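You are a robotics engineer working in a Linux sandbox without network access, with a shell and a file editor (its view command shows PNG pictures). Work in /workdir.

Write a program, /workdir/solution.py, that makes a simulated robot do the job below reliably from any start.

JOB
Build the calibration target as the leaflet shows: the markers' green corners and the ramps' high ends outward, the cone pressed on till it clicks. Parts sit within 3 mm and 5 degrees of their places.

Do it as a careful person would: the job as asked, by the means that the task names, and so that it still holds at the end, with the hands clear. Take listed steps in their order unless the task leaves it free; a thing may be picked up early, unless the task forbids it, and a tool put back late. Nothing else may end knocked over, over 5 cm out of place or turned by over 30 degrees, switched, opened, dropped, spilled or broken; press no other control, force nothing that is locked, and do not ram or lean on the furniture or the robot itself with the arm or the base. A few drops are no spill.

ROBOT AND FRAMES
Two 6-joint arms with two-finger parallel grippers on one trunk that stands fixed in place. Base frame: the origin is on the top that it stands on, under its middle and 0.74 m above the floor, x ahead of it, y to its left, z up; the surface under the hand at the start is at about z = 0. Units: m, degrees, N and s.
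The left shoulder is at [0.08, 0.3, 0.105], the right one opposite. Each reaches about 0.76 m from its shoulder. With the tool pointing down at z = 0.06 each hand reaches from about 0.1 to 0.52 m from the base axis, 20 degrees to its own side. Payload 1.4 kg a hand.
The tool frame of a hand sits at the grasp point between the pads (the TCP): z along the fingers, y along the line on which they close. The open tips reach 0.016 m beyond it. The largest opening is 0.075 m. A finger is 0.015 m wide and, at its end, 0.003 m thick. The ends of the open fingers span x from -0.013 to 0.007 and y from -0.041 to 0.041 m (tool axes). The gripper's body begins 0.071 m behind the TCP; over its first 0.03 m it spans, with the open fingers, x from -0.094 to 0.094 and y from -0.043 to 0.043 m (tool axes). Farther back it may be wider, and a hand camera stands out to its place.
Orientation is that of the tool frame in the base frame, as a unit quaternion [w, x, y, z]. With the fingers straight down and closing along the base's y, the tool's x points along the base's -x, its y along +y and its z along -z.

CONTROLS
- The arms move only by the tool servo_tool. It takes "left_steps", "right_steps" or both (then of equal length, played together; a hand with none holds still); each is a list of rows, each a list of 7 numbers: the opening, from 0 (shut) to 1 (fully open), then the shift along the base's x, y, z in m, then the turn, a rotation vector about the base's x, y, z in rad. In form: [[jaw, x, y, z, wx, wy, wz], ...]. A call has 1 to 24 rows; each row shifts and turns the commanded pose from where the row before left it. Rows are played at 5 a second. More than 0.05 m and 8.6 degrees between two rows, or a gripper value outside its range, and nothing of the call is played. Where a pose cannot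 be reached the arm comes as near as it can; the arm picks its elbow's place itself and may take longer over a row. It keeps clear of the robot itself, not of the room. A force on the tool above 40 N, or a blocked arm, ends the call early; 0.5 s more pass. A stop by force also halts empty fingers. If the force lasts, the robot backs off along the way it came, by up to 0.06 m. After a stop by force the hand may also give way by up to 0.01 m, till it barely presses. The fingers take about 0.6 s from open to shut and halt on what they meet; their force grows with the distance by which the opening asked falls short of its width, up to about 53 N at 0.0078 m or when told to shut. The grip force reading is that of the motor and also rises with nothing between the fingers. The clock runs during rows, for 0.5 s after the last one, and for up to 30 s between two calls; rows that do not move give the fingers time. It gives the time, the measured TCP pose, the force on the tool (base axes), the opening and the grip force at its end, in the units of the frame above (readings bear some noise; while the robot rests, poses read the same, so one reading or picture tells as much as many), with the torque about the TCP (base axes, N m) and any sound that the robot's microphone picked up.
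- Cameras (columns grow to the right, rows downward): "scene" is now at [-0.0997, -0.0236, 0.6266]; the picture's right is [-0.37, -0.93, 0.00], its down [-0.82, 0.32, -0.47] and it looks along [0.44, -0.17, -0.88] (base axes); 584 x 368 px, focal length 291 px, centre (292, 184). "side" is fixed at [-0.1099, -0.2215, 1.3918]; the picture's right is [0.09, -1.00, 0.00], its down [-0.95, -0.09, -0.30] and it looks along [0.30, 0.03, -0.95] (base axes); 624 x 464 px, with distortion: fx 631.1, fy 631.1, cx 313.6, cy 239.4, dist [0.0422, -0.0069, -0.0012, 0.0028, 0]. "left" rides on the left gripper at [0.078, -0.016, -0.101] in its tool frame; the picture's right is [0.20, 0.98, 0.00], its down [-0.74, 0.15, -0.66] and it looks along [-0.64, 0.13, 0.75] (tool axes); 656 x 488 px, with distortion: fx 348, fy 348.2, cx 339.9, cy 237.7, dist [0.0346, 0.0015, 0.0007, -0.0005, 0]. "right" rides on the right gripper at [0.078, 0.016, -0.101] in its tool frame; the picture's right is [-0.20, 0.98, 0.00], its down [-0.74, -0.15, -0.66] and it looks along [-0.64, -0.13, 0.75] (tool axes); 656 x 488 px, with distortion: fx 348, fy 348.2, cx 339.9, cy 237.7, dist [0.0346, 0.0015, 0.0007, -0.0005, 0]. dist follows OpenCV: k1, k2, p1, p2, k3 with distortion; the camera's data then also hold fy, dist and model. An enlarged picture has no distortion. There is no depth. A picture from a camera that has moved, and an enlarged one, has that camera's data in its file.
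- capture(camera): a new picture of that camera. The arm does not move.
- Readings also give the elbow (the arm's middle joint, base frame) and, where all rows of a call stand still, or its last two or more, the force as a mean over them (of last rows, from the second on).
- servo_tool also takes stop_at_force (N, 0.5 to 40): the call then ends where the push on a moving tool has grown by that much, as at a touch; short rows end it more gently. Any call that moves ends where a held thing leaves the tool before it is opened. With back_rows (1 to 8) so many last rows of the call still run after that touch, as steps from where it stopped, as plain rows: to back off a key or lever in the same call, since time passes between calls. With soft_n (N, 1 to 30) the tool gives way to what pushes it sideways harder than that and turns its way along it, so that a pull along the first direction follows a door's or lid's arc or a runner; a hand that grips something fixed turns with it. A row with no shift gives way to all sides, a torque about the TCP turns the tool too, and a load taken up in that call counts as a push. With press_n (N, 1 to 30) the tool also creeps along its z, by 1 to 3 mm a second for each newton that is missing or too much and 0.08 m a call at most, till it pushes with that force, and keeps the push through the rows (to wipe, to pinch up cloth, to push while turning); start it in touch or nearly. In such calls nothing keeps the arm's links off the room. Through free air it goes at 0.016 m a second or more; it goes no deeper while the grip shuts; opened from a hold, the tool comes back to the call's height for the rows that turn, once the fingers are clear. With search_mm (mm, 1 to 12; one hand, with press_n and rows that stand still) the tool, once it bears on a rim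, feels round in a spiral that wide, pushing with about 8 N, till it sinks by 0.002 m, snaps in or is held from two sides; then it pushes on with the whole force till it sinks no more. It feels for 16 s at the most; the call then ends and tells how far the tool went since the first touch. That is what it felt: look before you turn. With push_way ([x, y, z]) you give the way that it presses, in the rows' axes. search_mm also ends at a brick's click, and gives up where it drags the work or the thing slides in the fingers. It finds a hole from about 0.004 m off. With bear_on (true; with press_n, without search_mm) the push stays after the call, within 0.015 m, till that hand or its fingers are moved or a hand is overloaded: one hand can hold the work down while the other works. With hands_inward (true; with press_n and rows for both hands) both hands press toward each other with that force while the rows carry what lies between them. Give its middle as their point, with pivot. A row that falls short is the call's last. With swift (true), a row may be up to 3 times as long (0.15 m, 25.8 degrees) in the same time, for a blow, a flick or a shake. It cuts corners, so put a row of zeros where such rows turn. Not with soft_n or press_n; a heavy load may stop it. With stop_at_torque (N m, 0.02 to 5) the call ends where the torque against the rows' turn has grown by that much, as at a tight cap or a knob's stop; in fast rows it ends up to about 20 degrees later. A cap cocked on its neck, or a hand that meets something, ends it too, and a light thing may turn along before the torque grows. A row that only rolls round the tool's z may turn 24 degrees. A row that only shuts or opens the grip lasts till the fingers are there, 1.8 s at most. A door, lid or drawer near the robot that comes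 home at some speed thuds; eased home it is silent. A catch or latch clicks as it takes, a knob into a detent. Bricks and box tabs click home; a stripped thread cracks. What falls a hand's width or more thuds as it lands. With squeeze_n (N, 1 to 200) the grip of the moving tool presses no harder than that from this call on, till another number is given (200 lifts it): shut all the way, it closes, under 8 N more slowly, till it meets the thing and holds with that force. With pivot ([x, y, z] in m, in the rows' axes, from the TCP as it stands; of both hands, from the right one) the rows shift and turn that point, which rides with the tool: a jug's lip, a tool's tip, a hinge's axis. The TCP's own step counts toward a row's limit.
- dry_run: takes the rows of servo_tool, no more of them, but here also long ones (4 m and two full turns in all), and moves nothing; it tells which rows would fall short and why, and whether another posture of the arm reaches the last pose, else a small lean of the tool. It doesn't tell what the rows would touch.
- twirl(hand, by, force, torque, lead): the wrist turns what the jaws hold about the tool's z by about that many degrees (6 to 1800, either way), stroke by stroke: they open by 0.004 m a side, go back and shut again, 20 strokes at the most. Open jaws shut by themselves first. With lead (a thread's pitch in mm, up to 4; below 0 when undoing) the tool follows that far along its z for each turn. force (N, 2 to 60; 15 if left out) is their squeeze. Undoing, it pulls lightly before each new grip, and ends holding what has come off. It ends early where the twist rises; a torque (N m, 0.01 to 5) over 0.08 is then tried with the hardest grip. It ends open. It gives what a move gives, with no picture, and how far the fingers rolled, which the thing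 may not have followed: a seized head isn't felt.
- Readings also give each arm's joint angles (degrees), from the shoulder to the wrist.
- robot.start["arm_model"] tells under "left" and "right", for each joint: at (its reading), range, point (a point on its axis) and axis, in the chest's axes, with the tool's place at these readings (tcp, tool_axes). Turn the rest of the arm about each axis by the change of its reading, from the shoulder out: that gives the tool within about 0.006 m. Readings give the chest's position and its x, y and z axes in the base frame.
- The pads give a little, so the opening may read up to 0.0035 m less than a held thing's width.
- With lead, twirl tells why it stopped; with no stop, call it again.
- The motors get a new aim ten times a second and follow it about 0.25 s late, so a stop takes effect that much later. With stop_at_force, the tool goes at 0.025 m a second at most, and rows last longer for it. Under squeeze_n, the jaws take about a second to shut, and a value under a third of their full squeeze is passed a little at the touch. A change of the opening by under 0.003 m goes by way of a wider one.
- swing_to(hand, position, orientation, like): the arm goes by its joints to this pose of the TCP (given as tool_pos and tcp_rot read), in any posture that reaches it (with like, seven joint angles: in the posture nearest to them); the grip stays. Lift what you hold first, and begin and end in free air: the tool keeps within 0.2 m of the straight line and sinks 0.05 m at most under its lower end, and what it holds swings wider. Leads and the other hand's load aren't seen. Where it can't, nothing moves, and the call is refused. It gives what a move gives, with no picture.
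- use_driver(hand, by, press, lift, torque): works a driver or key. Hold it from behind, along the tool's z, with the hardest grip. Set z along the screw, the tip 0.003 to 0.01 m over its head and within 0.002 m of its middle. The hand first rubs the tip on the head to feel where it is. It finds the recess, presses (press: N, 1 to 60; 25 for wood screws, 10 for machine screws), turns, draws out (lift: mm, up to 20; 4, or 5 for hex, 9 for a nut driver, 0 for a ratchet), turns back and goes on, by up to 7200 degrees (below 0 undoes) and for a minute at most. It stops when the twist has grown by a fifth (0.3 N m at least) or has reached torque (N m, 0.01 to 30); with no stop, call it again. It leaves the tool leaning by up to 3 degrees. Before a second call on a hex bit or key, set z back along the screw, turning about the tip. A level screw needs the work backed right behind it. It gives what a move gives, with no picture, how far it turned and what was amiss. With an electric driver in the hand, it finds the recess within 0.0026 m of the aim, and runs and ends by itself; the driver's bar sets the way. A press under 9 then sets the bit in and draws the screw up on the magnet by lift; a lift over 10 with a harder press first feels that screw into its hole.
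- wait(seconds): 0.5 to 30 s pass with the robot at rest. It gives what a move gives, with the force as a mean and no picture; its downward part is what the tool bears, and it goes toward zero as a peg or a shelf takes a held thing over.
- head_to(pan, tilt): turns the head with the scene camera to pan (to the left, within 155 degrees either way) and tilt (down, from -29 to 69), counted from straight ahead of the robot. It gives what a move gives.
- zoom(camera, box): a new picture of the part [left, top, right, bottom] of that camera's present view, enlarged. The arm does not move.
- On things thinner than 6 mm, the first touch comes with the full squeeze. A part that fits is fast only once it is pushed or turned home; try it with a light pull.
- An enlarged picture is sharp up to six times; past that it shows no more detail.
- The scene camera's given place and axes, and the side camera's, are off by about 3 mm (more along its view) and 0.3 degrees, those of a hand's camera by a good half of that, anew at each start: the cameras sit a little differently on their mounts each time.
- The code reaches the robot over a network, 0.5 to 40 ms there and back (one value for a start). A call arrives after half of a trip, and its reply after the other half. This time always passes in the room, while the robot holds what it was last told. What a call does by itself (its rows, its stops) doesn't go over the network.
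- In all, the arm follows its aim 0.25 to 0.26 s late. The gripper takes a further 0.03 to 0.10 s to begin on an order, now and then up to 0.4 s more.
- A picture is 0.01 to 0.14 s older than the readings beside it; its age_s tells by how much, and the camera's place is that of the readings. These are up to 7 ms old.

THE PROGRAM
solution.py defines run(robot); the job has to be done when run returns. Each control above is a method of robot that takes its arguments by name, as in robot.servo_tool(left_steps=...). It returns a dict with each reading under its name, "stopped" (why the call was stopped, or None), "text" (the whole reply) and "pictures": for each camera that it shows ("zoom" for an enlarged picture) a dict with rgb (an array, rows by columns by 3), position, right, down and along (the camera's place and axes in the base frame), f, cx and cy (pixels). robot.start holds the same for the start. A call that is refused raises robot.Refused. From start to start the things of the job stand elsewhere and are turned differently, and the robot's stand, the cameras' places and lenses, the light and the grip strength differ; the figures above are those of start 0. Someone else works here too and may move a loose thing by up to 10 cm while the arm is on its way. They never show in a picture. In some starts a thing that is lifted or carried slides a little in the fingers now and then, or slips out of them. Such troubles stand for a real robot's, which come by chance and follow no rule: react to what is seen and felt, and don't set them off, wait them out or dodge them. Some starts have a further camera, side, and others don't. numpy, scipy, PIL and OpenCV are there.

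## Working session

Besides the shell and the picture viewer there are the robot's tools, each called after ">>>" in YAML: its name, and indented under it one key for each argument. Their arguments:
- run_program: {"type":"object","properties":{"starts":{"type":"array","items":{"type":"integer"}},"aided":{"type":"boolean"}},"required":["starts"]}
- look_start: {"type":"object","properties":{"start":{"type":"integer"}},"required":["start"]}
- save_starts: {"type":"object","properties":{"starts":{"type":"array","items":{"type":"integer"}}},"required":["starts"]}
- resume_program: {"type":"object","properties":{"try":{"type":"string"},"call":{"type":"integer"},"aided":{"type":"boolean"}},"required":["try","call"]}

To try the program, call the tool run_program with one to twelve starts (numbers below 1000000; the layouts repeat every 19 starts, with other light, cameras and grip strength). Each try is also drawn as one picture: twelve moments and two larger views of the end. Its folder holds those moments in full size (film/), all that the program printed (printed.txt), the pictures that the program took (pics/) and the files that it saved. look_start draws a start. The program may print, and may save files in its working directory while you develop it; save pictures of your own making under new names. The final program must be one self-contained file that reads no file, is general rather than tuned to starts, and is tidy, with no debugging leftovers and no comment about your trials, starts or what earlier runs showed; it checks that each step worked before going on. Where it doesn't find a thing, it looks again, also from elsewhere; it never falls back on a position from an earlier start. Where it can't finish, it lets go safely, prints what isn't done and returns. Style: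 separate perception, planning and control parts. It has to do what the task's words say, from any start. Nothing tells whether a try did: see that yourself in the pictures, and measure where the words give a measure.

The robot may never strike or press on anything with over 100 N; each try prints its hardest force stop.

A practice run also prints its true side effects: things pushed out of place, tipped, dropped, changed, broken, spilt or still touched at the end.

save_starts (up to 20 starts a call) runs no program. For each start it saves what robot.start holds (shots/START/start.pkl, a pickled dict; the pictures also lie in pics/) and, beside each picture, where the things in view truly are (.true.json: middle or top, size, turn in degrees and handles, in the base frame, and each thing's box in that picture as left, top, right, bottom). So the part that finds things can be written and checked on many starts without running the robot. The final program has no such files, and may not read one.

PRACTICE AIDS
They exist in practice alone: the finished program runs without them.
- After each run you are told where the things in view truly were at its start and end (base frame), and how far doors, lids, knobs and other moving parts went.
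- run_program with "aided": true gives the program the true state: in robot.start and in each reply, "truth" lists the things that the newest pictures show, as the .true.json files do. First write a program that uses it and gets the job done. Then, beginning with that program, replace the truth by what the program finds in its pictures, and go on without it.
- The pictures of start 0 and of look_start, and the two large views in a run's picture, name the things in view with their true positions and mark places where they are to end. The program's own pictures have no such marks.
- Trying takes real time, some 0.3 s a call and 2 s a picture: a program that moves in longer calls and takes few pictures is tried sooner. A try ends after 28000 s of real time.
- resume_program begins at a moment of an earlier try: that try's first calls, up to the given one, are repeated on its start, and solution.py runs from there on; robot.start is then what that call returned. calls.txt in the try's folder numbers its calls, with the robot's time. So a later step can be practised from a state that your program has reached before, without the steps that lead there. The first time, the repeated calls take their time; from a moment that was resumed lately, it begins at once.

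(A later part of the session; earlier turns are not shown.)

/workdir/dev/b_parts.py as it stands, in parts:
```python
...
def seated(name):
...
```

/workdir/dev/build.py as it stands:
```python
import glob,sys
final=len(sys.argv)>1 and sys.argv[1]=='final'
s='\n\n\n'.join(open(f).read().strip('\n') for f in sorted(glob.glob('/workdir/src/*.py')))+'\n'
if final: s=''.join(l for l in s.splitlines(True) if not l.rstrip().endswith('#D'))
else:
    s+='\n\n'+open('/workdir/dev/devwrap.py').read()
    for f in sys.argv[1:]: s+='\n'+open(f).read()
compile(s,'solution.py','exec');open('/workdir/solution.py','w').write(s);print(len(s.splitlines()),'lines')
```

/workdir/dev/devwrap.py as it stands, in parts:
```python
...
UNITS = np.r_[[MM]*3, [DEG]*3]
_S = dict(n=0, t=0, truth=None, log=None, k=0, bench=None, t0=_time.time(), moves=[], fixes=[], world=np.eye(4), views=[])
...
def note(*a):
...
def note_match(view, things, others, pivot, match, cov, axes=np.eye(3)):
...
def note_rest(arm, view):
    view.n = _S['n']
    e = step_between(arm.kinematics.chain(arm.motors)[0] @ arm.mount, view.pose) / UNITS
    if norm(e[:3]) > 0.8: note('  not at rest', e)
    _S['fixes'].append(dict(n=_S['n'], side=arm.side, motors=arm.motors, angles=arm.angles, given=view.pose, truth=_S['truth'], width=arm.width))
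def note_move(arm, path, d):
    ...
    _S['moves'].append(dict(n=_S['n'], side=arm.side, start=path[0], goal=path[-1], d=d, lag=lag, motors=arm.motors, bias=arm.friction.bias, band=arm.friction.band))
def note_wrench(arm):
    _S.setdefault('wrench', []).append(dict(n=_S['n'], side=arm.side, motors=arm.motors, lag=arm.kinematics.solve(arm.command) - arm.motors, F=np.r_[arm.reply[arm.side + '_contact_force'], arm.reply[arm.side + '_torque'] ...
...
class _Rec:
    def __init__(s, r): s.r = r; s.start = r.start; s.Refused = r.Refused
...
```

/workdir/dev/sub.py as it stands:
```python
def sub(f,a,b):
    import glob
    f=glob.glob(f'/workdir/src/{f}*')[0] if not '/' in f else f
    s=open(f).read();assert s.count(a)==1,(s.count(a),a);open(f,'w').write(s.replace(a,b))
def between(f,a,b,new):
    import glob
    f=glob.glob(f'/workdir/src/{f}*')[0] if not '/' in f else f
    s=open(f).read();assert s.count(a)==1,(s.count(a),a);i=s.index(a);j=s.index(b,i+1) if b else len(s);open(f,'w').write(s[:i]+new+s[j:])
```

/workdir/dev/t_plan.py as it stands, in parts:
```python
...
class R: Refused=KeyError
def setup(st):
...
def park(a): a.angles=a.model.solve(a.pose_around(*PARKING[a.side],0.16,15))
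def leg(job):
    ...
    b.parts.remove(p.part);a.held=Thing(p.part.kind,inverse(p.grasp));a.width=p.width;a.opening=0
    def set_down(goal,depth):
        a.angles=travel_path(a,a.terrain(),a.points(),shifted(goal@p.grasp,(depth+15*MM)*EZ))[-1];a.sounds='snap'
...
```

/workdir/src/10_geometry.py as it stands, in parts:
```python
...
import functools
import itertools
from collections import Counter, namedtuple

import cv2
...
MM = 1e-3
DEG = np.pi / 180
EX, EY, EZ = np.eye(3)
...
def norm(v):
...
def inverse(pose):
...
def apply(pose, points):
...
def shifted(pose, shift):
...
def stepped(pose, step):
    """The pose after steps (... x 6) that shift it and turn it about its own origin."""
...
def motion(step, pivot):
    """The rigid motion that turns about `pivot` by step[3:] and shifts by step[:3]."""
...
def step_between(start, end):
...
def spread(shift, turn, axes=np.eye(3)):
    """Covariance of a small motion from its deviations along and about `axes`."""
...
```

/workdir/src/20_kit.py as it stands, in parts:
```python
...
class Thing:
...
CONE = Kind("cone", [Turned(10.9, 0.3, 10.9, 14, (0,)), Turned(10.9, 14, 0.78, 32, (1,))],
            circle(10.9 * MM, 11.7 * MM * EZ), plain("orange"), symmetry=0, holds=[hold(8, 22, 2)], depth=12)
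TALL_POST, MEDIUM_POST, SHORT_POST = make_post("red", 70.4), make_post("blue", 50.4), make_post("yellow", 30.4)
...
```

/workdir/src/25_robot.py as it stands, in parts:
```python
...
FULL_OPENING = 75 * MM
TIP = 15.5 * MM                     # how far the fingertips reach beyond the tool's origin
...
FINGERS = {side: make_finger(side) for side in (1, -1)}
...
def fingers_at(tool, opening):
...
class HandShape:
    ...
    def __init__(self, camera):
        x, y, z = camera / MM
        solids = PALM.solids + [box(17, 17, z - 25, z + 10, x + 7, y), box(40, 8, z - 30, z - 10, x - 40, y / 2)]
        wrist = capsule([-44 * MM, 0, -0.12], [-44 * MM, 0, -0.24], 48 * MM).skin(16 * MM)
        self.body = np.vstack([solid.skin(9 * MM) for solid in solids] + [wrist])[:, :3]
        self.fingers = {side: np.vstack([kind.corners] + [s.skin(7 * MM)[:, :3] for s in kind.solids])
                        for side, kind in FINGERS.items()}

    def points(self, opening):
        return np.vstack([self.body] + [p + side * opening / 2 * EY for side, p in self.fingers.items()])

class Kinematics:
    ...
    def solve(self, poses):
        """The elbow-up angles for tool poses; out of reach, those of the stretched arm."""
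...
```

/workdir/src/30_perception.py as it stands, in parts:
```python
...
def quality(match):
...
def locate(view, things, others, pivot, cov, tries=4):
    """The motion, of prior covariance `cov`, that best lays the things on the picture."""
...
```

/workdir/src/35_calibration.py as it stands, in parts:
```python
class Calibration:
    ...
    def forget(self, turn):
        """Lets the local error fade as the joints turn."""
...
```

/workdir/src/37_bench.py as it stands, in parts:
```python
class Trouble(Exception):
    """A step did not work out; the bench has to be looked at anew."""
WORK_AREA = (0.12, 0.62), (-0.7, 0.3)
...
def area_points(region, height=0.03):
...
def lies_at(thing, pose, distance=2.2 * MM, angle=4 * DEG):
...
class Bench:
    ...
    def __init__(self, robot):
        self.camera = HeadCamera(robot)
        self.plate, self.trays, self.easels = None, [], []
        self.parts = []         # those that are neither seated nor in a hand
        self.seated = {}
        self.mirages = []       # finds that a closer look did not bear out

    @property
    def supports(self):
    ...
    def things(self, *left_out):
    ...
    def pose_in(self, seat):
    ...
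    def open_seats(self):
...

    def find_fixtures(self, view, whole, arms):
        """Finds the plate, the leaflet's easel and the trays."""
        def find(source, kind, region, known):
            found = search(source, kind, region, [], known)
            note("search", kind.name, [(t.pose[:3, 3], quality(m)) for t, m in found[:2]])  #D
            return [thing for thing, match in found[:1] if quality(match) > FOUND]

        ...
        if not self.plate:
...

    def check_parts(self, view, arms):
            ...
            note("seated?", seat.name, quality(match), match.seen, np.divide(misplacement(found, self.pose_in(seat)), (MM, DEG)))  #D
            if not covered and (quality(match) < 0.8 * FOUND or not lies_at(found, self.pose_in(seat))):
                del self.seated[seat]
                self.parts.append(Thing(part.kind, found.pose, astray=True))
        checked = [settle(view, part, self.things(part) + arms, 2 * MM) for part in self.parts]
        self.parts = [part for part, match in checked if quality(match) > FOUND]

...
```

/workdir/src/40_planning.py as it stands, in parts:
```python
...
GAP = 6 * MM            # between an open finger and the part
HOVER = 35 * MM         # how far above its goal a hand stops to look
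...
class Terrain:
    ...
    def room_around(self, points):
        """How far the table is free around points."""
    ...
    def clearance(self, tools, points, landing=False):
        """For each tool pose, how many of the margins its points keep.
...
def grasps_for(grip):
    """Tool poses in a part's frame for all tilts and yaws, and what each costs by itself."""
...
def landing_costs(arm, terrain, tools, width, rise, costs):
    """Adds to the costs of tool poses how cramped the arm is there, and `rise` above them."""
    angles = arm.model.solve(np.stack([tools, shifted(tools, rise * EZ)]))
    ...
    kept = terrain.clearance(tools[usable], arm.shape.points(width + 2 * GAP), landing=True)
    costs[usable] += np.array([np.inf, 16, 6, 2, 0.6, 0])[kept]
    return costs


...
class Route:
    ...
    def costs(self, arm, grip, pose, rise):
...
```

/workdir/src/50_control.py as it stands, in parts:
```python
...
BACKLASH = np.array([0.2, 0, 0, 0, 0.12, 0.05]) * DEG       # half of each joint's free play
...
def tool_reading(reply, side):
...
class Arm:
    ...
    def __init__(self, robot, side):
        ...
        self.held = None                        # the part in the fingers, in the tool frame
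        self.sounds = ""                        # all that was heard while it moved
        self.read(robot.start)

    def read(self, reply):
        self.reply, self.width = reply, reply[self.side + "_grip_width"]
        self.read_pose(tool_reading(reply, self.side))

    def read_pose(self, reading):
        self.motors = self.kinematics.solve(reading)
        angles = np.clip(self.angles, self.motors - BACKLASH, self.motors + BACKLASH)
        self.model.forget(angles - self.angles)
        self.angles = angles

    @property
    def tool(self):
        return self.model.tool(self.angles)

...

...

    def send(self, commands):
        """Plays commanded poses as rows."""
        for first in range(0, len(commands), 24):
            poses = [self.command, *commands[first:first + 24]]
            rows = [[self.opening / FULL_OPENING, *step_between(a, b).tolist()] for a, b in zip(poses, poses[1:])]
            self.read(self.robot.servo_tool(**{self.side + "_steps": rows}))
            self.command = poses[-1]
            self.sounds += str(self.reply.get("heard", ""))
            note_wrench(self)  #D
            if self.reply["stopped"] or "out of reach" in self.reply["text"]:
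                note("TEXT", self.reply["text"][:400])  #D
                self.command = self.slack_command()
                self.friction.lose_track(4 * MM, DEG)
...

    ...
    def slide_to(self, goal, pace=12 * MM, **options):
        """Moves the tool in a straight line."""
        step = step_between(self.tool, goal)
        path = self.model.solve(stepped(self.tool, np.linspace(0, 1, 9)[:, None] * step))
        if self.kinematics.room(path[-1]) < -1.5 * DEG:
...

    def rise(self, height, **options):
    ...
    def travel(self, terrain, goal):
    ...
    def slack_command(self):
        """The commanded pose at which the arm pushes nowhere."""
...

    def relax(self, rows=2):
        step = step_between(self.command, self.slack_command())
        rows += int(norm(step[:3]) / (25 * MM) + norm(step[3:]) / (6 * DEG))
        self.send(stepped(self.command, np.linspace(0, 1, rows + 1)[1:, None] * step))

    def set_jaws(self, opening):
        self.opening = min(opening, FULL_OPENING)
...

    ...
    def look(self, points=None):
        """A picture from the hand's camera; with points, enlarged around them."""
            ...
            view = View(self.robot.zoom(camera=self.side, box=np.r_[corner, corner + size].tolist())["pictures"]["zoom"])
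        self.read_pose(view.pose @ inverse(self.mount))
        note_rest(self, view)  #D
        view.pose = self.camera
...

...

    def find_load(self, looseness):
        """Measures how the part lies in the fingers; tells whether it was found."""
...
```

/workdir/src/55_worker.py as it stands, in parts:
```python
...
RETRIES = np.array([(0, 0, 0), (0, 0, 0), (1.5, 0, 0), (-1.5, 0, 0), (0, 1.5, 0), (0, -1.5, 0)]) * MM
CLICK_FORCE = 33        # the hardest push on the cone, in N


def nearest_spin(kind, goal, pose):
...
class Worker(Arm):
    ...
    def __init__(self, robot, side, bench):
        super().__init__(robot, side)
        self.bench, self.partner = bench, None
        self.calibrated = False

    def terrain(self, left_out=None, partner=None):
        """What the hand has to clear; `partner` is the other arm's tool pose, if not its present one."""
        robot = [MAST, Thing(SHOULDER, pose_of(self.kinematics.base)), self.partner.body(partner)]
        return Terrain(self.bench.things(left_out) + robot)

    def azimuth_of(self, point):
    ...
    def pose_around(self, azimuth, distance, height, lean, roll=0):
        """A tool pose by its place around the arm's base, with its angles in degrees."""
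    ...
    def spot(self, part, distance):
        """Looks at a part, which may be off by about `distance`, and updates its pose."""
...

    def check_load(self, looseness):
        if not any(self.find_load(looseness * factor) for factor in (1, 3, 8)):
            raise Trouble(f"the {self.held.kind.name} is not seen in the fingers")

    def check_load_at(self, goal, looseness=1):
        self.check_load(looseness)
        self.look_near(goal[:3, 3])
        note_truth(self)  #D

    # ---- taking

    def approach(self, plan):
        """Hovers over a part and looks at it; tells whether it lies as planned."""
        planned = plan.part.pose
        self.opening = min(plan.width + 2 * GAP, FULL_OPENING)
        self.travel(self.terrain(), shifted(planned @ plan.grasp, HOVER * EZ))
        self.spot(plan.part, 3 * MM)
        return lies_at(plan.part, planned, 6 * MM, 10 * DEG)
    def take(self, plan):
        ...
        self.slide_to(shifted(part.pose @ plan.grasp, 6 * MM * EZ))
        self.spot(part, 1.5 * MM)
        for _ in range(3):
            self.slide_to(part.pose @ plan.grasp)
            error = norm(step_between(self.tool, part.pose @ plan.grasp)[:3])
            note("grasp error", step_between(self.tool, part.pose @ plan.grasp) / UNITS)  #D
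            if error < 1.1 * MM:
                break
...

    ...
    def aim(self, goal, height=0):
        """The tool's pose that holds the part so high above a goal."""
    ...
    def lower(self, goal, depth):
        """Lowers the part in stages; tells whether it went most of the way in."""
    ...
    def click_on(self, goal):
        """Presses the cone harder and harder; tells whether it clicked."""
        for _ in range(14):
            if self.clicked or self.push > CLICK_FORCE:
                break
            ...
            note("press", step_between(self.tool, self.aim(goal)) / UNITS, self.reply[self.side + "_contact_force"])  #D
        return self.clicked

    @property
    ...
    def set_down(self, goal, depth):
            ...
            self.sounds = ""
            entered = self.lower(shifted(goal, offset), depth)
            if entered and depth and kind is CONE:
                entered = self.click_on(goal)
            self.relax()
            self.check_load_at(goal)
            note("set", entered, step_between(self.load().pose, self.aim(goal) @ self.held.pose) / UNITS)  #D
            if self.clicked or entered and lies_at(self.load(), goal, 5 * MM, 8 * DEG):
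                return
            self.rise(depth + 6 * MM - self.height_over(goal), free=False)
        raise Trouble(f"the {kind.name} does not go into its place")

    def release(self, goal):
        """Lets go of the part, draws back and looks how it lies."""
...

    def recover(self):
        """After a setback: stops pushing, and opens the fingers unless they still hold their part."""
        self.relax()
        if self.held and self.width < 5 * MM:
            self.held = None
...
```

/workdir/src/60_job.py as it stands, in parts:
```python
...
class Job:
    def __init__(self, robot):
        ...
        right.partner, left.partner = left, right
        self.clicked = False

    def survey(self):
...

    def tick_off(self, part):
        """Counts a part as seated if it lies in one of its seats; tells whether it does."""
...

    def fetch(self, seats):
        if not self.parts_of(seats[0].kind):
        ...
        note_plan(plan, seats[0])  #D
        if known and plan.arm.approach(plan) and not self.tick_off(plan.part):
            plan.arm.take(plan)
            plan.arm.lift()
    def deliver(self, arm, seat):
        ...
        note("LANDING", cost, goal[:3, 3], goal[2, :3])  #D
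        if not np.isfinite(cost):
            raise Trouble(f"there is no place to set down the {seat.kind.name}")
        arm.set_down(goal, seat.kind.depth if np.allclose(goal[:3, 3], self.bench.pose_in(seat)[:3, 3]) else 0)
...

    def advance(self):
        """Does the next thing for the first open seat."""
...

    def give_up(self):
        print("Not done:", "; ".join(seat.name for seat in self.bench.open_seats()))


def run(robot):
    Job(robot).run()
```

```bash
cd /workdir && cat > /tmp/e.py <<'E'
import sys; sys.path.insert(0,'dev')
from sub import *
sub('10',"import itertools\n","import itertools\nimport re\n")
sub('25',"""                        for side, kind in FINGERS.items()}

    def points""","""                        for side, kind in FINGERS.items()}
        self.line_of_sight = np.linspace(TIP * EZ, camera, 30)[9:]

    def points""")
sub('40',"""    costs[usable] += np.array([np.inf, 16, 6, 2, 0.6, 0])[kept]
""","""    in_sight = terrain.clearance(tools[usable], arm.shape.line_of_sight)
    costs[usable] += np.array([np.inf, 16, 6, 2, 0.6, 0])[kept] + np.array([8, 7, 5, 3, 1, 0])[in_sight]
""")
sub('40','how cramped the arm is there, and `rise` above them."""','how cramped the arm and its view are there and `rise` above."""')
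between('50',"        self.sounds = \"\"   ","    @property\n    def tool","""        self.read(robot.start)

    def read(self, reply):
        self.reply, self.width = reply, reply[self.side + "_grip_width"]
        self.motors = self.kinematics.solve(tool_reading(reply, self.side))
        angles = np.clip(self.angles, self.motors - BACKLASH, self.motors + BACKLASH)
        self.model.forget(angles - self.angles)
        self.angles = angles

""")
between('50',"    def send(self","            note_wrench","""    def send(self, commands):
        \"\"\"Plays commanded poses as rows, with more rows where a step is too long for one.\"\"\"
        poses = [self.command]
        for command in commands:
            step = step_between(poses[-1], command)
            count = 1 + int(max(norm(step[:3]) / (48 * MM), norm(step[3:]) / (8.4 * DEG)))
            poses += list(stepped(poses[-1], np.linspace(0, step, count + 1)[1:]))
        rows = [[self.opening / FULL_OPENING, *step_between(a, b).tolist()] for a, b in zip(poses, poses[1:])]
        for first in range(0, len(rows), 24):
            self.read(self.robot.servo_tool(**{self.side + "_steps": rows[first:first + 24]}))
            self.command = poses[min(first + 24, len(rows))]
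""")
between('50',"    def relax(self","    def set_jaws","""    def relax(self, rows=2):
        self.send(stepped(self.command, np.linspace(0, step_between(self.command, self.slack_command()), rows + 1)[1:]))

""")
sub('50',"        self.read_pose(view.pose @ inverse(self.mount))\n","")
sub('50',"        step = step_between(self.tool, goal)\n        path = self.model.solve(stepped(self.tool, np.linspace(0, 1, 9)[:, None] * step))","        path = self.model.solve(stepped(self.tool, np.linspace(0, step_between(self.tool, goal), 9)))")
between('50',"    def find_load(",None,'''    def find_load(self, others, looseness):
        """Measures how the part lies in the fingers; gives the match and the part in the tool frame."""
        tool, load = self.tool, self.load()
        pivot, others = apply(tool, 8 * MM * EZ), others + fingers_at(tool, self.width)
        view = self.look(load.centre + (1.25 + looseness / 20) * (apply(load.pose, load.kind.corners) - load.centre))
        cov = spread(looseness * np.array([1, 0.3, 1]) * MM, looseness * np.array([0.5, 2, 0.5]) * DEG, tool[:3, :3])
        match = locate(view, [load], others, pivot, cov)
        note_match(view, [load], others, pivot, match, cov, tool[:3, :3])  #D
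        return match, Thing(load.kind, inverse(tool) @ motion(match.step, pivot) @ load.pose)
''')
sub('55',"""        super().__init__(robot, side)
        self.bench, self.partner = bench, None
        self.calibrated = False
""","""        self.bench, self.partner = bench, None
        self.calibrated = False
        super().__init__(robot, side)

    def read(self, reply):
        super().read(reply)
        self.bench.hear(str(reply.get("heard")))
""")
between('55',"    def check_load(self","    def check_load_at",'''    def check_load(self, looseness):
        """Updates how the part lies in the fingers, searching wider if it has slid."""
        if self.width < EMPTY:
            raise Trouble(f"the {self.held.kind.name} has slipped out of the fingers")
        fits = []
        for factor in (1, 3, 8):
            fits.append(self.find_load(self.bench.things(), looseness * factor))
            match, held = max(fits, key=lambda fit: quality(fit[0]))
            hidden = fits[0][0].seen < 0.35
            if quality(match) > 0.58 or hidden:
                break
        if quality(match) > 0.42:
            self.held = held
        elif not hidden:
            raise Trouble(f"the {held.kind.name} is not seen in the fingers")

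''')
sub('55',"CLICK_FORCE = 33        # the hardest push on the cone, in N\n","CLICK_FORCE = 33        # the hardest push on the cone, in N\nEMPTY = 5 * MM          # fingers that are closer hold nothing\n")
sub('55',"        for _ in range(3):\n            self.slide_to(part.pose @ plan.grasp)","        for tolerance in np.linspace(1.1, 2.7, 5) * MM:\n            self.slide_to(part.pose @ plan.grasp)")
sub('55',"if error < 1.1 * MM:","if error < tolerance:")
sub('55',"            if self.clicked or self.push > CLICK_FORCE:","            if self.bench.clicked or self.push > CLICK_FORCE:")
between('55',"        return self.clicked\n","    def set_down","        return self.bench.clicked\n\n")
between('55',"            self.sounds = \"\"\n","            self.rise(depth + 6",'''            entered = self.lower(shifted(goal, offset), depth)
            latching = kind is CONE and depth
            if latching and (self.bench.clicked or entered and self.click_on(goal)):
                return
            self.relax()
            self.check_load_at(goal)
            note("set", entered, step_between(self.load().pose, self.aim(goal) @ self.held.pose) / UNITS)  #D
            if entered and not latching and lies_at(self.load(), goal, 5 * MM, 8 * DEG):
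                return
''')
sub('55',"self.held and self.width < 5 * MM:","self.held and self.width < EMPTY:")
sub('55',"    def recover(self):",'''    def put_aside(self):
        """Lays the part on a free spot of the table, however it lies in the fingers."""
        terrain, ahead = self.terrain(), self.azimuth_of(area_points(WORK_AREA).mean(0))
        tools = [self.pose_around(ahead + turn, distance, 0, 10) for turn in range(-60, 61, 5) for distance in (0.2, 0.25, 0.3)]
        tool = max(tools, key=lambda tool: terrain.room_around(tool[:3, 3]))
        tool = shifted(tool, (2 * MM - apply(tool, self.points())[:, 2].min()) * EZ)
        self.travel(terrain, shifted(tool, HOVER * EZ))
        self.slide_to(tool, 5 * MM, free=False)
        self.let_go()

    def recover(self):''')
between('55',"    def release(self","        self.spot(part, 1.5 * MM)\n        note(\"released",'''    def let_go(self):
        self.held = None
        self.set_jaws(self.width + 2 * GAP)
        self.rise(HOVER - 10 * MM)

    def release(self, goal):
        """Lets go of the part and looks how it lies."""
        part = Thing(self.held.kind, goal, astray=True)
        self.bench.parts.append(part)
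        self.let_go()
''')
sub('37',"""        self.mirages = []       # finds that a closer look did not bear out
""","""        self.mirages = []       # finds that a closer look did not bear out
        self.clicked = False    # whether the cone's catch holds
""")
sub('37',"    def find_fixtures(",'''    def sits_in(self, seat, part):
        if seat.kind is part.kind is CONE:
            return self.clicked and lies_at(part, self.pose_in(seat), 8 * MM, 10 * DEG)
        return seat.kind is part.kind and lies_at(part, self.pose_in(seat))

    def tick_off(self, part):
        """Counts a part as seated if it sits in one of its seats; tells whether it does."""
        for seat in self.open_seats():
            if self.sits_in(seat, part):
                self.parts.remove(part)
                self.seated[seat] = Thing(part.kind, self.pose_in(seat))
                return True
        return False

    def reopen(self, seat, pose):
        del self.seated[seat]
        self.parts.append(Thing(seat.kind, pose, astray=True))

    def hear(self, sounds):
        """Follows the cone's catch, which snaps as it takes and pops as it lets go."""
        for sound in re.findall("snap|click|pop", sounds):
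            self.clicked = sound != "pop"
        for seat in [seat for seat in self.seated if seat.kind is CONE and not self.clicked]:
            self.reopen(seat, self.pose_in(seat))

    def find_fixtures(''')
sub('37',"""not lies_at(found, self.pose_in(seat))):
                del self.seated[seat]
                self.parts.append(Thing(part.kind, found.pose, astray=True))
""","""not self.sits_in(seat, found)):
                self.reopen(seat, found.pose)
""")
between('60',"    def tick_off(","    def fetch(","")
sub('60',"        self.clicked = False\n","        self.landings = 0       # tries to set down the part that is held\n")
sub('60',"not self.tick_off(plan.part):\n","not self.bench.tick_off(plan.part):\n            self.landings = 0\n")
between('60',"        if not np.isfinite(cost):\n            raise Trouble(f\"there is no place","    def advance(",'''        self.landings += 1
        if not np.isfinite(cost) or self.landings > 2:
            arm.put_aside()
            raise Trouble(f"the {seat.kind.name} had to be put aside")
        arm.set_down(goal, seat.kind.depth if np.allclose(goal[:3, 3], self.bench.pose_in(seat)[:3, 3]) else 0)
        self.bench.tick_off(arm.release(goal))

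''')
sub('60',"    def give_up(self):\n",'''    def give_up(self):
        for arm in self.arms:
            with contextlib.suppress(*self.setbacks):
                arm.recover()
                if arm.held:
                    arm.put_aside()
                arm.park()
''')
sub('/workdir/dev/devwrap.py',"    if norm(e[:3]) > 0.8: note('  not at rest', e)\n","")
E
python3 /tmp/e.py && python3 dev/build.py && cat dev/t_plan.py && for s in 21 22 25; do python3 dev/t_plan.py $s c 2>&1 | tail -19 | cut -c1-170; done
```

```text
1919 lines
import sys,time;sys.path.insert(0,'/workdir/dev')
from lib import *
import lib
class R: Refused=KeyError
def setup(st):
    r=R();r.start=load(f'shots/{st%19}/start.pkl');L=load(f'runs/005_start{st}/log.pkl')
    job=Job(r);b=job.bench
    b.camera.turn_to=lambda p:None;b.camera.overview=lambda:View(L['whole']);b.camera.look=lambda p,d:b.camera.corrected(L['mos'])
    for a in job.arms: park(a)
    b.survey([a.body() for a in job.arms]);return job
def park(a): a.angles=a.model.solve(a.pose_around(*PARKING[a.side],0.16,15))
def leg(job):
    b=job.bench;seats=b.open_seats()
    t0=time.time();p=job.choose(seats);note_plan(p,seats[0]);t1=time.time();a=p.arm;park(a.partner)
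    a.width=a.opening=p.width+2*GAP
    path=travel_path(a,a.terrain(),a.points(),shifted(p.part.pose@p.grasp,HOVER*EZ));a.angles=path[-1]
    b.parts.remove(p.part);a.held=Thing(p.part.kind,inverse(p.grasp));a.width=p.width;a.opening=0
    def set_down(goal,depth):
        a.angles=travel_path(a,a.terrain(),a.points(),shifted(goal@p.grasp,(depth+15*MM)*EZ))[-1];a.sounds='snap'
    def release(goal):
        a.held=None;b.parts.append(Thing(p.part.kind,goal));return b.parts[-1]
    a.set_down,a.release=set_down,release
    job.deliver(a,seats[0]);print('times',round(t1-t0,1),round(time.time()-t1,1))
if __name__=='__main__':
    job=setup(int(sys.argv[1]))
    if len(sys.argv)>2:
        job.parts_of(CONE)[0].pose=pose_of([.53,.2,0])
    while job.bench.open_seats(): leg(job)
  File "/workdir/dev/t_plan.py", line 23, in leg
    job.deliver(a,seats[0]);print('times',round(t1-t0,1),round(time.time()-t1,1))
    ~~~~~~~~~~~^^^^^^^^^^^^
  File "/workdir/src/60_job.py", line 89, in deliver
    arm.put_aside()
    ~~~~~~~~~~~~~^^
  File "/workdir/src/55_worker.py", line 225, in put_aside
    self.travel(terrain, shifted(tool, HOVER * EZ))
    ~~~~~~~~~~~^^^^^^^^^^^^^^^^^^^^^^^^^^^^^^^^^^^^
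  File "/workdir/src/50_control.py", line 130, in travel
    self.follow(travel_path(self, terrain, self.points(), goal), 28 * MM)
    ~~~~~~~~~~~^^^^^^^^^^^^^^^^^^^^^^^^^^^^^^^^^^^^^^^^^^^^^^^^^^^^^^^^^^
  File "/workdir/src/50_control.py", line 112, in follow
    self.send(commands)
    ~~~~~~~~~^^^^^^^^^^
  File "/workdir/src/50_control.py", line 86, in send
    self.read(self.robot.servo_tool(**{self.side + "_steps": rows[first:first + 24]}))
              ^^^^^^^^^^^^^^^^^^^^^
AttributeError: 'R' object has no attribute 'servo_tool'
Traceback (most recent call last):
  File "/workdir/dev/t_plan.py", line 28, in <module>
    while job.bench.open_seats(): leg(job)
                                  ~~~^^^^^
  File "/workdir/dev/t_plan.py", line 23, in leg
    job.deliver(a,seats[0]);print('times',round(t1-t0,1),round(time.time()-t1,1))
    ~~~~~~~~~~~^^^^^^^^^^^^
  File "/workdir/src/60_job.py", line 89, in deliver
    arm.put_aside()
    ~~~~~~~~~~~~~^^
  File "/workdir/src/55_worker.py", line 225, in put_aside
    self.travel(terrain, shifted(tool, HOVER * EZ))
    ~~~~~~~~~~~^^^^^^^^^^^^^^^^^^^^^^^^^^^^^^^^^^^^
  File "/workdir/src/50_control.py", line 130, in travel
    self.follow(travel_path(self, terrain, self.points(), goal), 28 * MM)
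                ~~~~~~~~~~~^^^^^^^^^^^^^^^^^^^^^^^^^^^^^^^^^^^^
  File "/workdir/src/40_planning.py", line 176, in travel_path
    raise Trouble("there is no free path for the hand")
lib.Trouble: there is no free path for the hand
  File "/workdir/dev/t_plan.py", line 23, in leg
    job.deliver(a,seats[0]);print('times',round(t1-t0,1),round(time.time()-t1,1))
    ~~~~~~~~~~~^^^^^^^^^^^^
  File "/workdir/src/60_job.py", line 89, in deliver
    arm.put_aside()
    ~~~~~~~~~~~~~^^
  File "/workdir/src/55_worker.py", line 225, in put_aside
    self.travel(terrain, shifted(tool, HOVER * EZ))
    ~~~~~~~~~~~^^^^^^^^^^^^^^^^^^^^^^^^^^^^^^^^^^^^
  File "/workdir/src/50_control.py", line 130, in travel
    self.follow(travel_path(self, terrain, self.points(), goal), 28 * MM)
    ~~~~~~~~~~~^^^^^^^^^^^^^^^^^^^^^^^^^^^^^^^^^^^^^^^^^^^^^^^^^^^^^^^^^^
  File "/workdir/src/50_control.py", line 112, in follow
    self.send(commands)
    ~~~~~~~~~^^^^^^^^^^
  File "/workdir/src/50_control.py", line 86, in send
    self.read(self.robot.servo_tool(**{self.side + "_steps": rows[first:first + 24]}))
              ^^^^^^^^^^^^^^^^^^^^^
AttributeError: 'R' object has no attribute 'servo_tool'
```

```bash
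cd /workdir && cat > /tmp/e.py <<'E'
import sys; sys.path.insert(0,'dev')
from sub import *
between('55',"        terrain, ahead = self.terrain()","        self.travel(terrain, shifted(tool, HOVER","""        terrain, points = self.terrain(), self.points()
        tools = np.array([self.pose_around(azimuth, distance, 0, 10)
                          for azimuth in range(-55, 56, 5) for distance in (0.2, 0.25, 0.3, 0.35)])
        tools = shifted(tools[tools[:, 1, 3] < WORK_AREA[1][1] - 0.05], (2 * MM - apply(tools[0], points)[:, 2].min()) * EZ)
        tool = tools[np.argmax(terrain.clearance(shifted(tools, HOVER * EZ), points) + terrain.room_around(tools[:, :3, 3]))]
""")
sub('/workdir/dev/t_plan.py',"a.sounds='snap'","b.hear('snap')")
sub('/workdir/dev/t_plan.py',"    job.deliver(","    job.landings=0\n    job.deliver(")
E
python3 /tmp/e.py && python3 dev/build.py && for s in 21 22 25; do python3 dev/t_plan.py $s c 2>&1 | grep -E 'PLAN|Error|Trouble' | tail -13 | cut -c10-150; done
cat > dev/t_aside.py <<'E'
from t_plan import *
for st in (21,22,25,26):
    _S['log']=open('/dev/null','w');job=setup(st);b=job.bench
    for a in job.arms:
        a.held=Thing(TALL_POST,inverse(grasps_for(TALL_POST.holds[0])[0][14,0]));a.width=.025;a.opening=0
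        a.follow=lambda path,*x,**k:(setattr(a,'angles',path[-1]),print(a.side,np.round(a.tool[:3,3],3),a.terrain().room_around(a.tool[:3,3]),end=' | '))
        a.set_jaws=lambda o:None
        a.put_aside();park(a);print()
E
cd dev && sed -i "s#shots/#/workdir/shots/#; s#f'runs/#f'/workdir/runs/#" t_plan.py && python3 t_aside.py
```

```text
1920 lines
 cone at row 0, column 0 left cost 5.87 from [0.53 0.2 0.] tilt 35 q [11.53 26.95 100.23 17.87 88.01 -2.84] real 55
 red ball post at row 1, column -1 right cost 0.98 from [0.2873 0.0262 0.018] tilt 15 q [55.09 22.96 83.89 58.21 88.73 -4.74] real 58
 yellow ball post at row -1, column -1 right cost 2.17 from [0.2274 0.142 0.018] tilt 15 q [69.33 42.35 62.66 60.17 92.40 9.02] real 60
 blue ball post at row 1, column 0 right cost 1.57 from [0.2272 0.0841 0.018] tilt 10 q [65.03 33.59 72.08 70.07 99.06 64.70] real 64
 red ball post at row 1, column 1 right cost 1.41 from [0.2871 0.0841 0.018] tilt 15 q [59.40 35.02 65.72 64.26 89.84 -0.58] real 65
 yellow ball post at row -1, column 0 right cost 0.6341 from [0.2273 0.0262 0.018] tilt 10 q [62.76 22.03 94.14 53.85 90.48 2.72] real 67
 blue ball post at row -1, column 1 left cost 1.66 from [0.2871 0.1419 0.018] tilt 20 q [35.21 -7.31 123.72 43.67 91.78 4.89] real 68
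 corner marker at row 1, column 2 right cost 4.57 from [0.2319 -0.4957 0.018] tilt -15 q [-58.71 20.72 104.76 67.43 82.29 30.36] real 73
 corner marker at row -1, column 2 right cost 2.36 from [0.2318 -0.4257 0.018] tilt -15 q [-12.56 -17.98 144.05 50.61 104.64 -102.93] real 75
 ramp block at row 0, column 2 right cost 3.58 from [0.2316 -0.5657 0.018] tilt 25 q [-62.94 5.74 118.84 43.16 68.04 -59.82] real 76
 corner marker at row 1, column -2 right cost 2.02 from [0.3039 -0.4256 0.018] tilt 15 q [-27.65 -0.58 124.81 42.41 83.11 -26.82] real 78
 corner marker at row -1, column -2 right cost 1.07 from [0.3041 -0.5657 0.018] tilt 5 q [-50.20 25.25 93.26 57.64 93.19 39.55] real 80
 ramp block at row 0, column -2 right cost 2.65 from [0.3041 -0.4955 0.018] tilt 20 q [-41.08 4.79 119.43 40.54 76.88 -39.82] real 81
 cone at row 0, column 0 left cost 5.86 from [0.53 0.2 0.] tilt 35 q [11.53 26.94 100.20 17.91 88.01 -2.84] real 85
 red ball post at row 1, column -1 right cost 0.97 from [0.2818 0.0245 0.018] tilt 15 q [55.60 21.90 85.35 57.80 88.86 -4.25] real 88
 yellow ball post at row -1, column -1 right cost 1.38 from [0.2217 0.0248 0.018] tilt 10 q [64.31 21.19 95.23 54.55 85.68 -25.35] real 92
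 blue ball post at row 1, column 0 right cost 1.51 from [0.222 0.0828 0.018] tilt 10 q [65.61 32.78 73.33 69.72 99.10 65.28] real 96
 red ball post at row 1, column 1 right cost 1.36 from [0.282 0.0825 0.018] tilt 15 q [59.86 33.93 67.43 63.64 89.96 -0.14] real 98
 yellow ball post at row -1, column 0 right cost 2.00 from [0.2222 0.1408 0.018] tilt 20 q [71.73 40.79 65.28 62.64 106.62 55.07] real 99
 blue ball post at row -1, column 1 left cost 1.65 from [0.2822 0.1404 0.018] tilt 20 q [36.10 -7.99 124.27 43.83 92.08 5.74] real 101
 corner marker at row 1, column 2 right cost 4.39 from [0.2235 -0.4975 0.018] tilt -15 q [-60.19 20.14 105.55 67.37 82.54 29.26] real 104
 corner marker at row -1, column 2 right cost 2.41 from [0.2238 -0.4274 0.018] tilt -15 q [-13.74 -19.91 145.25 51.11 104.58 -103.89] real 10
 ramp block at row 0, column 2 right cost 3.61 from [0.2228 -0.5675 0.018] tilt 25 q [-64.65 5.49 119.05 44.00 67.63 -61.97] real 110
 corner marker at row 1, column -2 right cost 2.03 from [0.2959 -0.4277 0.018] tilt 15 q [-28.86 -1.89 126.06 42.60 82.86 -27.88] real 113
 corner marker at row -1, column -2 right cost 1.08 from [0.2952 -0.5677 0.018] tilt 5 q [-51.42 24.36 94.53 57.20 93.12 38.52] real 114
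 ramp block at row 0, column -2 right cost 2.69 from [0.2956 -0.4976 0.018] tilt 20 q [-42.47 3.76 120.52 40.70 76.64 -40.75] real 115
 cone at row 0, column 0 left cost 5.80 from [0.53 0.2 0.] tilt 35 q [11.53 26.95 100.22 17.88 88.01 -2.84] real 91
 red ball post at row 1, column -1 right cost 0.98 from [0.2811 0.0304 0.018] tilt 15 q [56.19 22.91 83.95 58.17 89.01 -3.68] real 95
 yellow ball post at row -1, column -1 right cost 1.39 from [0.221 0.0301 0.018] tilt 10 q [64.78 22.12 93.95 54.86 85.76 -24.89] real 99
 blue ball post at row 1, column 0 right cost 1.63 from [0.2206 0.0881 0.018] tilt 10 q [67.33 33.71 72.11 64.26 91.27 7.22] real 104
 red ball post at row 1, column 1 right cost 1.41 from [0.2808 0.0885 0.018] tilt 15 q [60.40 35.14 65.53 64.33 90.10 0.39] real 106
 yellow ball post at row -1, column 0 right cost 2.06 from [0.2205 0.1461 0.018] tilt 20 q [72.15 42.08 63.12 63.63 106.70 55.50] real 108
 blue ball post at row -1, column 1 left cost 1.60 from [0.2804 0.1464 0.018] tilt 20 q [35.26 -9.13 125.25 43.96 91.80 4.95] real 110
 corner marker at row 1, column 2 right cost 4.53 from [0.2279 -0.4921 0.018] tilt -15 q [-58.94 19.70 106.16 67.11 82.40 29.88] real 115
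 corner marker at row -1, column 2 right cost 2.34 from [0.2275 -0.4221 0.018] tilt -15 q [-11.77 -19.45 144.96 51.27 104.66 -102.50] real 11
 ramp block at row 0, column 2 right cost 3.59 from [0.2279 -0.5621 0.018] tilt 25 q [-63.32 4.80 119.86 43.38 67.88 -60.63] real 120
 corner marker at row 1, column -2 right cost 2.01 from [0.2995 -0.4216 0.018] tilt 15 q [-27.35 -1.88 126.07 42.46 83.09 -26.89] real 121
 corner marker at row -1, column -2 right cost 1.06 from [0.3003 -0.5615 0.018] tilt 5 q [-50.23 24.02 95.04 57.07 93.16 39.17] real 122
 ramp block at row 0, column -2 right cost 2.62 from [0.2999 -0.4915 0.018] tilt 20 q [-41.07 3.56 120.76 40.52 76.80 -40.10] real 122Traceback (most recent call last):
  File "/workdir/dev/t_aside.py", line 3, in <module>
    _S['log']=open('/dev/null','w');job=setup(st);b=job.bench
    ^^
NameError: name '_S' is not defined
```

```bash
cd /workdir/dev && sed -i "s/    _S\[/    lib._S[/" t_aside.py && python3 t_aside.py; cd ..; python3 dev/build.py
```

```text
right [ 0.377 -0.448  0.122] 0.044000003 | right [ 0.377 -0.448  0.087] 0.044000003 | right [ 0.377 -0.448  0.112] 0.044000003 | 
left [0.405 0.239 0.122] 0.11432558 | left [0.405 0.239 0.087] 0.11432558 | left [0.405 0.239 0.112] 0.11432558 | 
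right [ 0.398 -0.391  0.122] 0.049193792 | right [ 0.398 -0.391  0.087] 0.049193792 | right [ 0.398 -0.391  0.112] 0.049193792 | 
left [0.405 0.239 0.122] 0.06551939 | left [0.405 0.239 0.087] 0.06551939 | left [0.405 0.239 0.112] 0.06551939 | 
right [ 0.389 -0.42   0.122] 0.058000002 | right [ 0.389 -0.42   0.087] 0.058000002 | right [ 0.389 -0.42   0.112] 0.058000002 | 
left [0.302 0.235 0.122] 0.056393802 | left [0.302 0.235 0.087] 0.056393802 | left [0.302 0.235 0.112] 0.056393802 | 
right [ 0.389 -0.42   0.122] 0.060000002 | right [ 0.389 -0.42   0.087] 0.060000002 | right [ 0.389 -0.42   0.112] 0.060000002 | 
left [0.355 0.248 0.122] 0.08869459 | left [0.355 0.248 0.087] 0.08869459 | left [0.355 0.248 0.112] 0.08869459 | 
1920 lines
```

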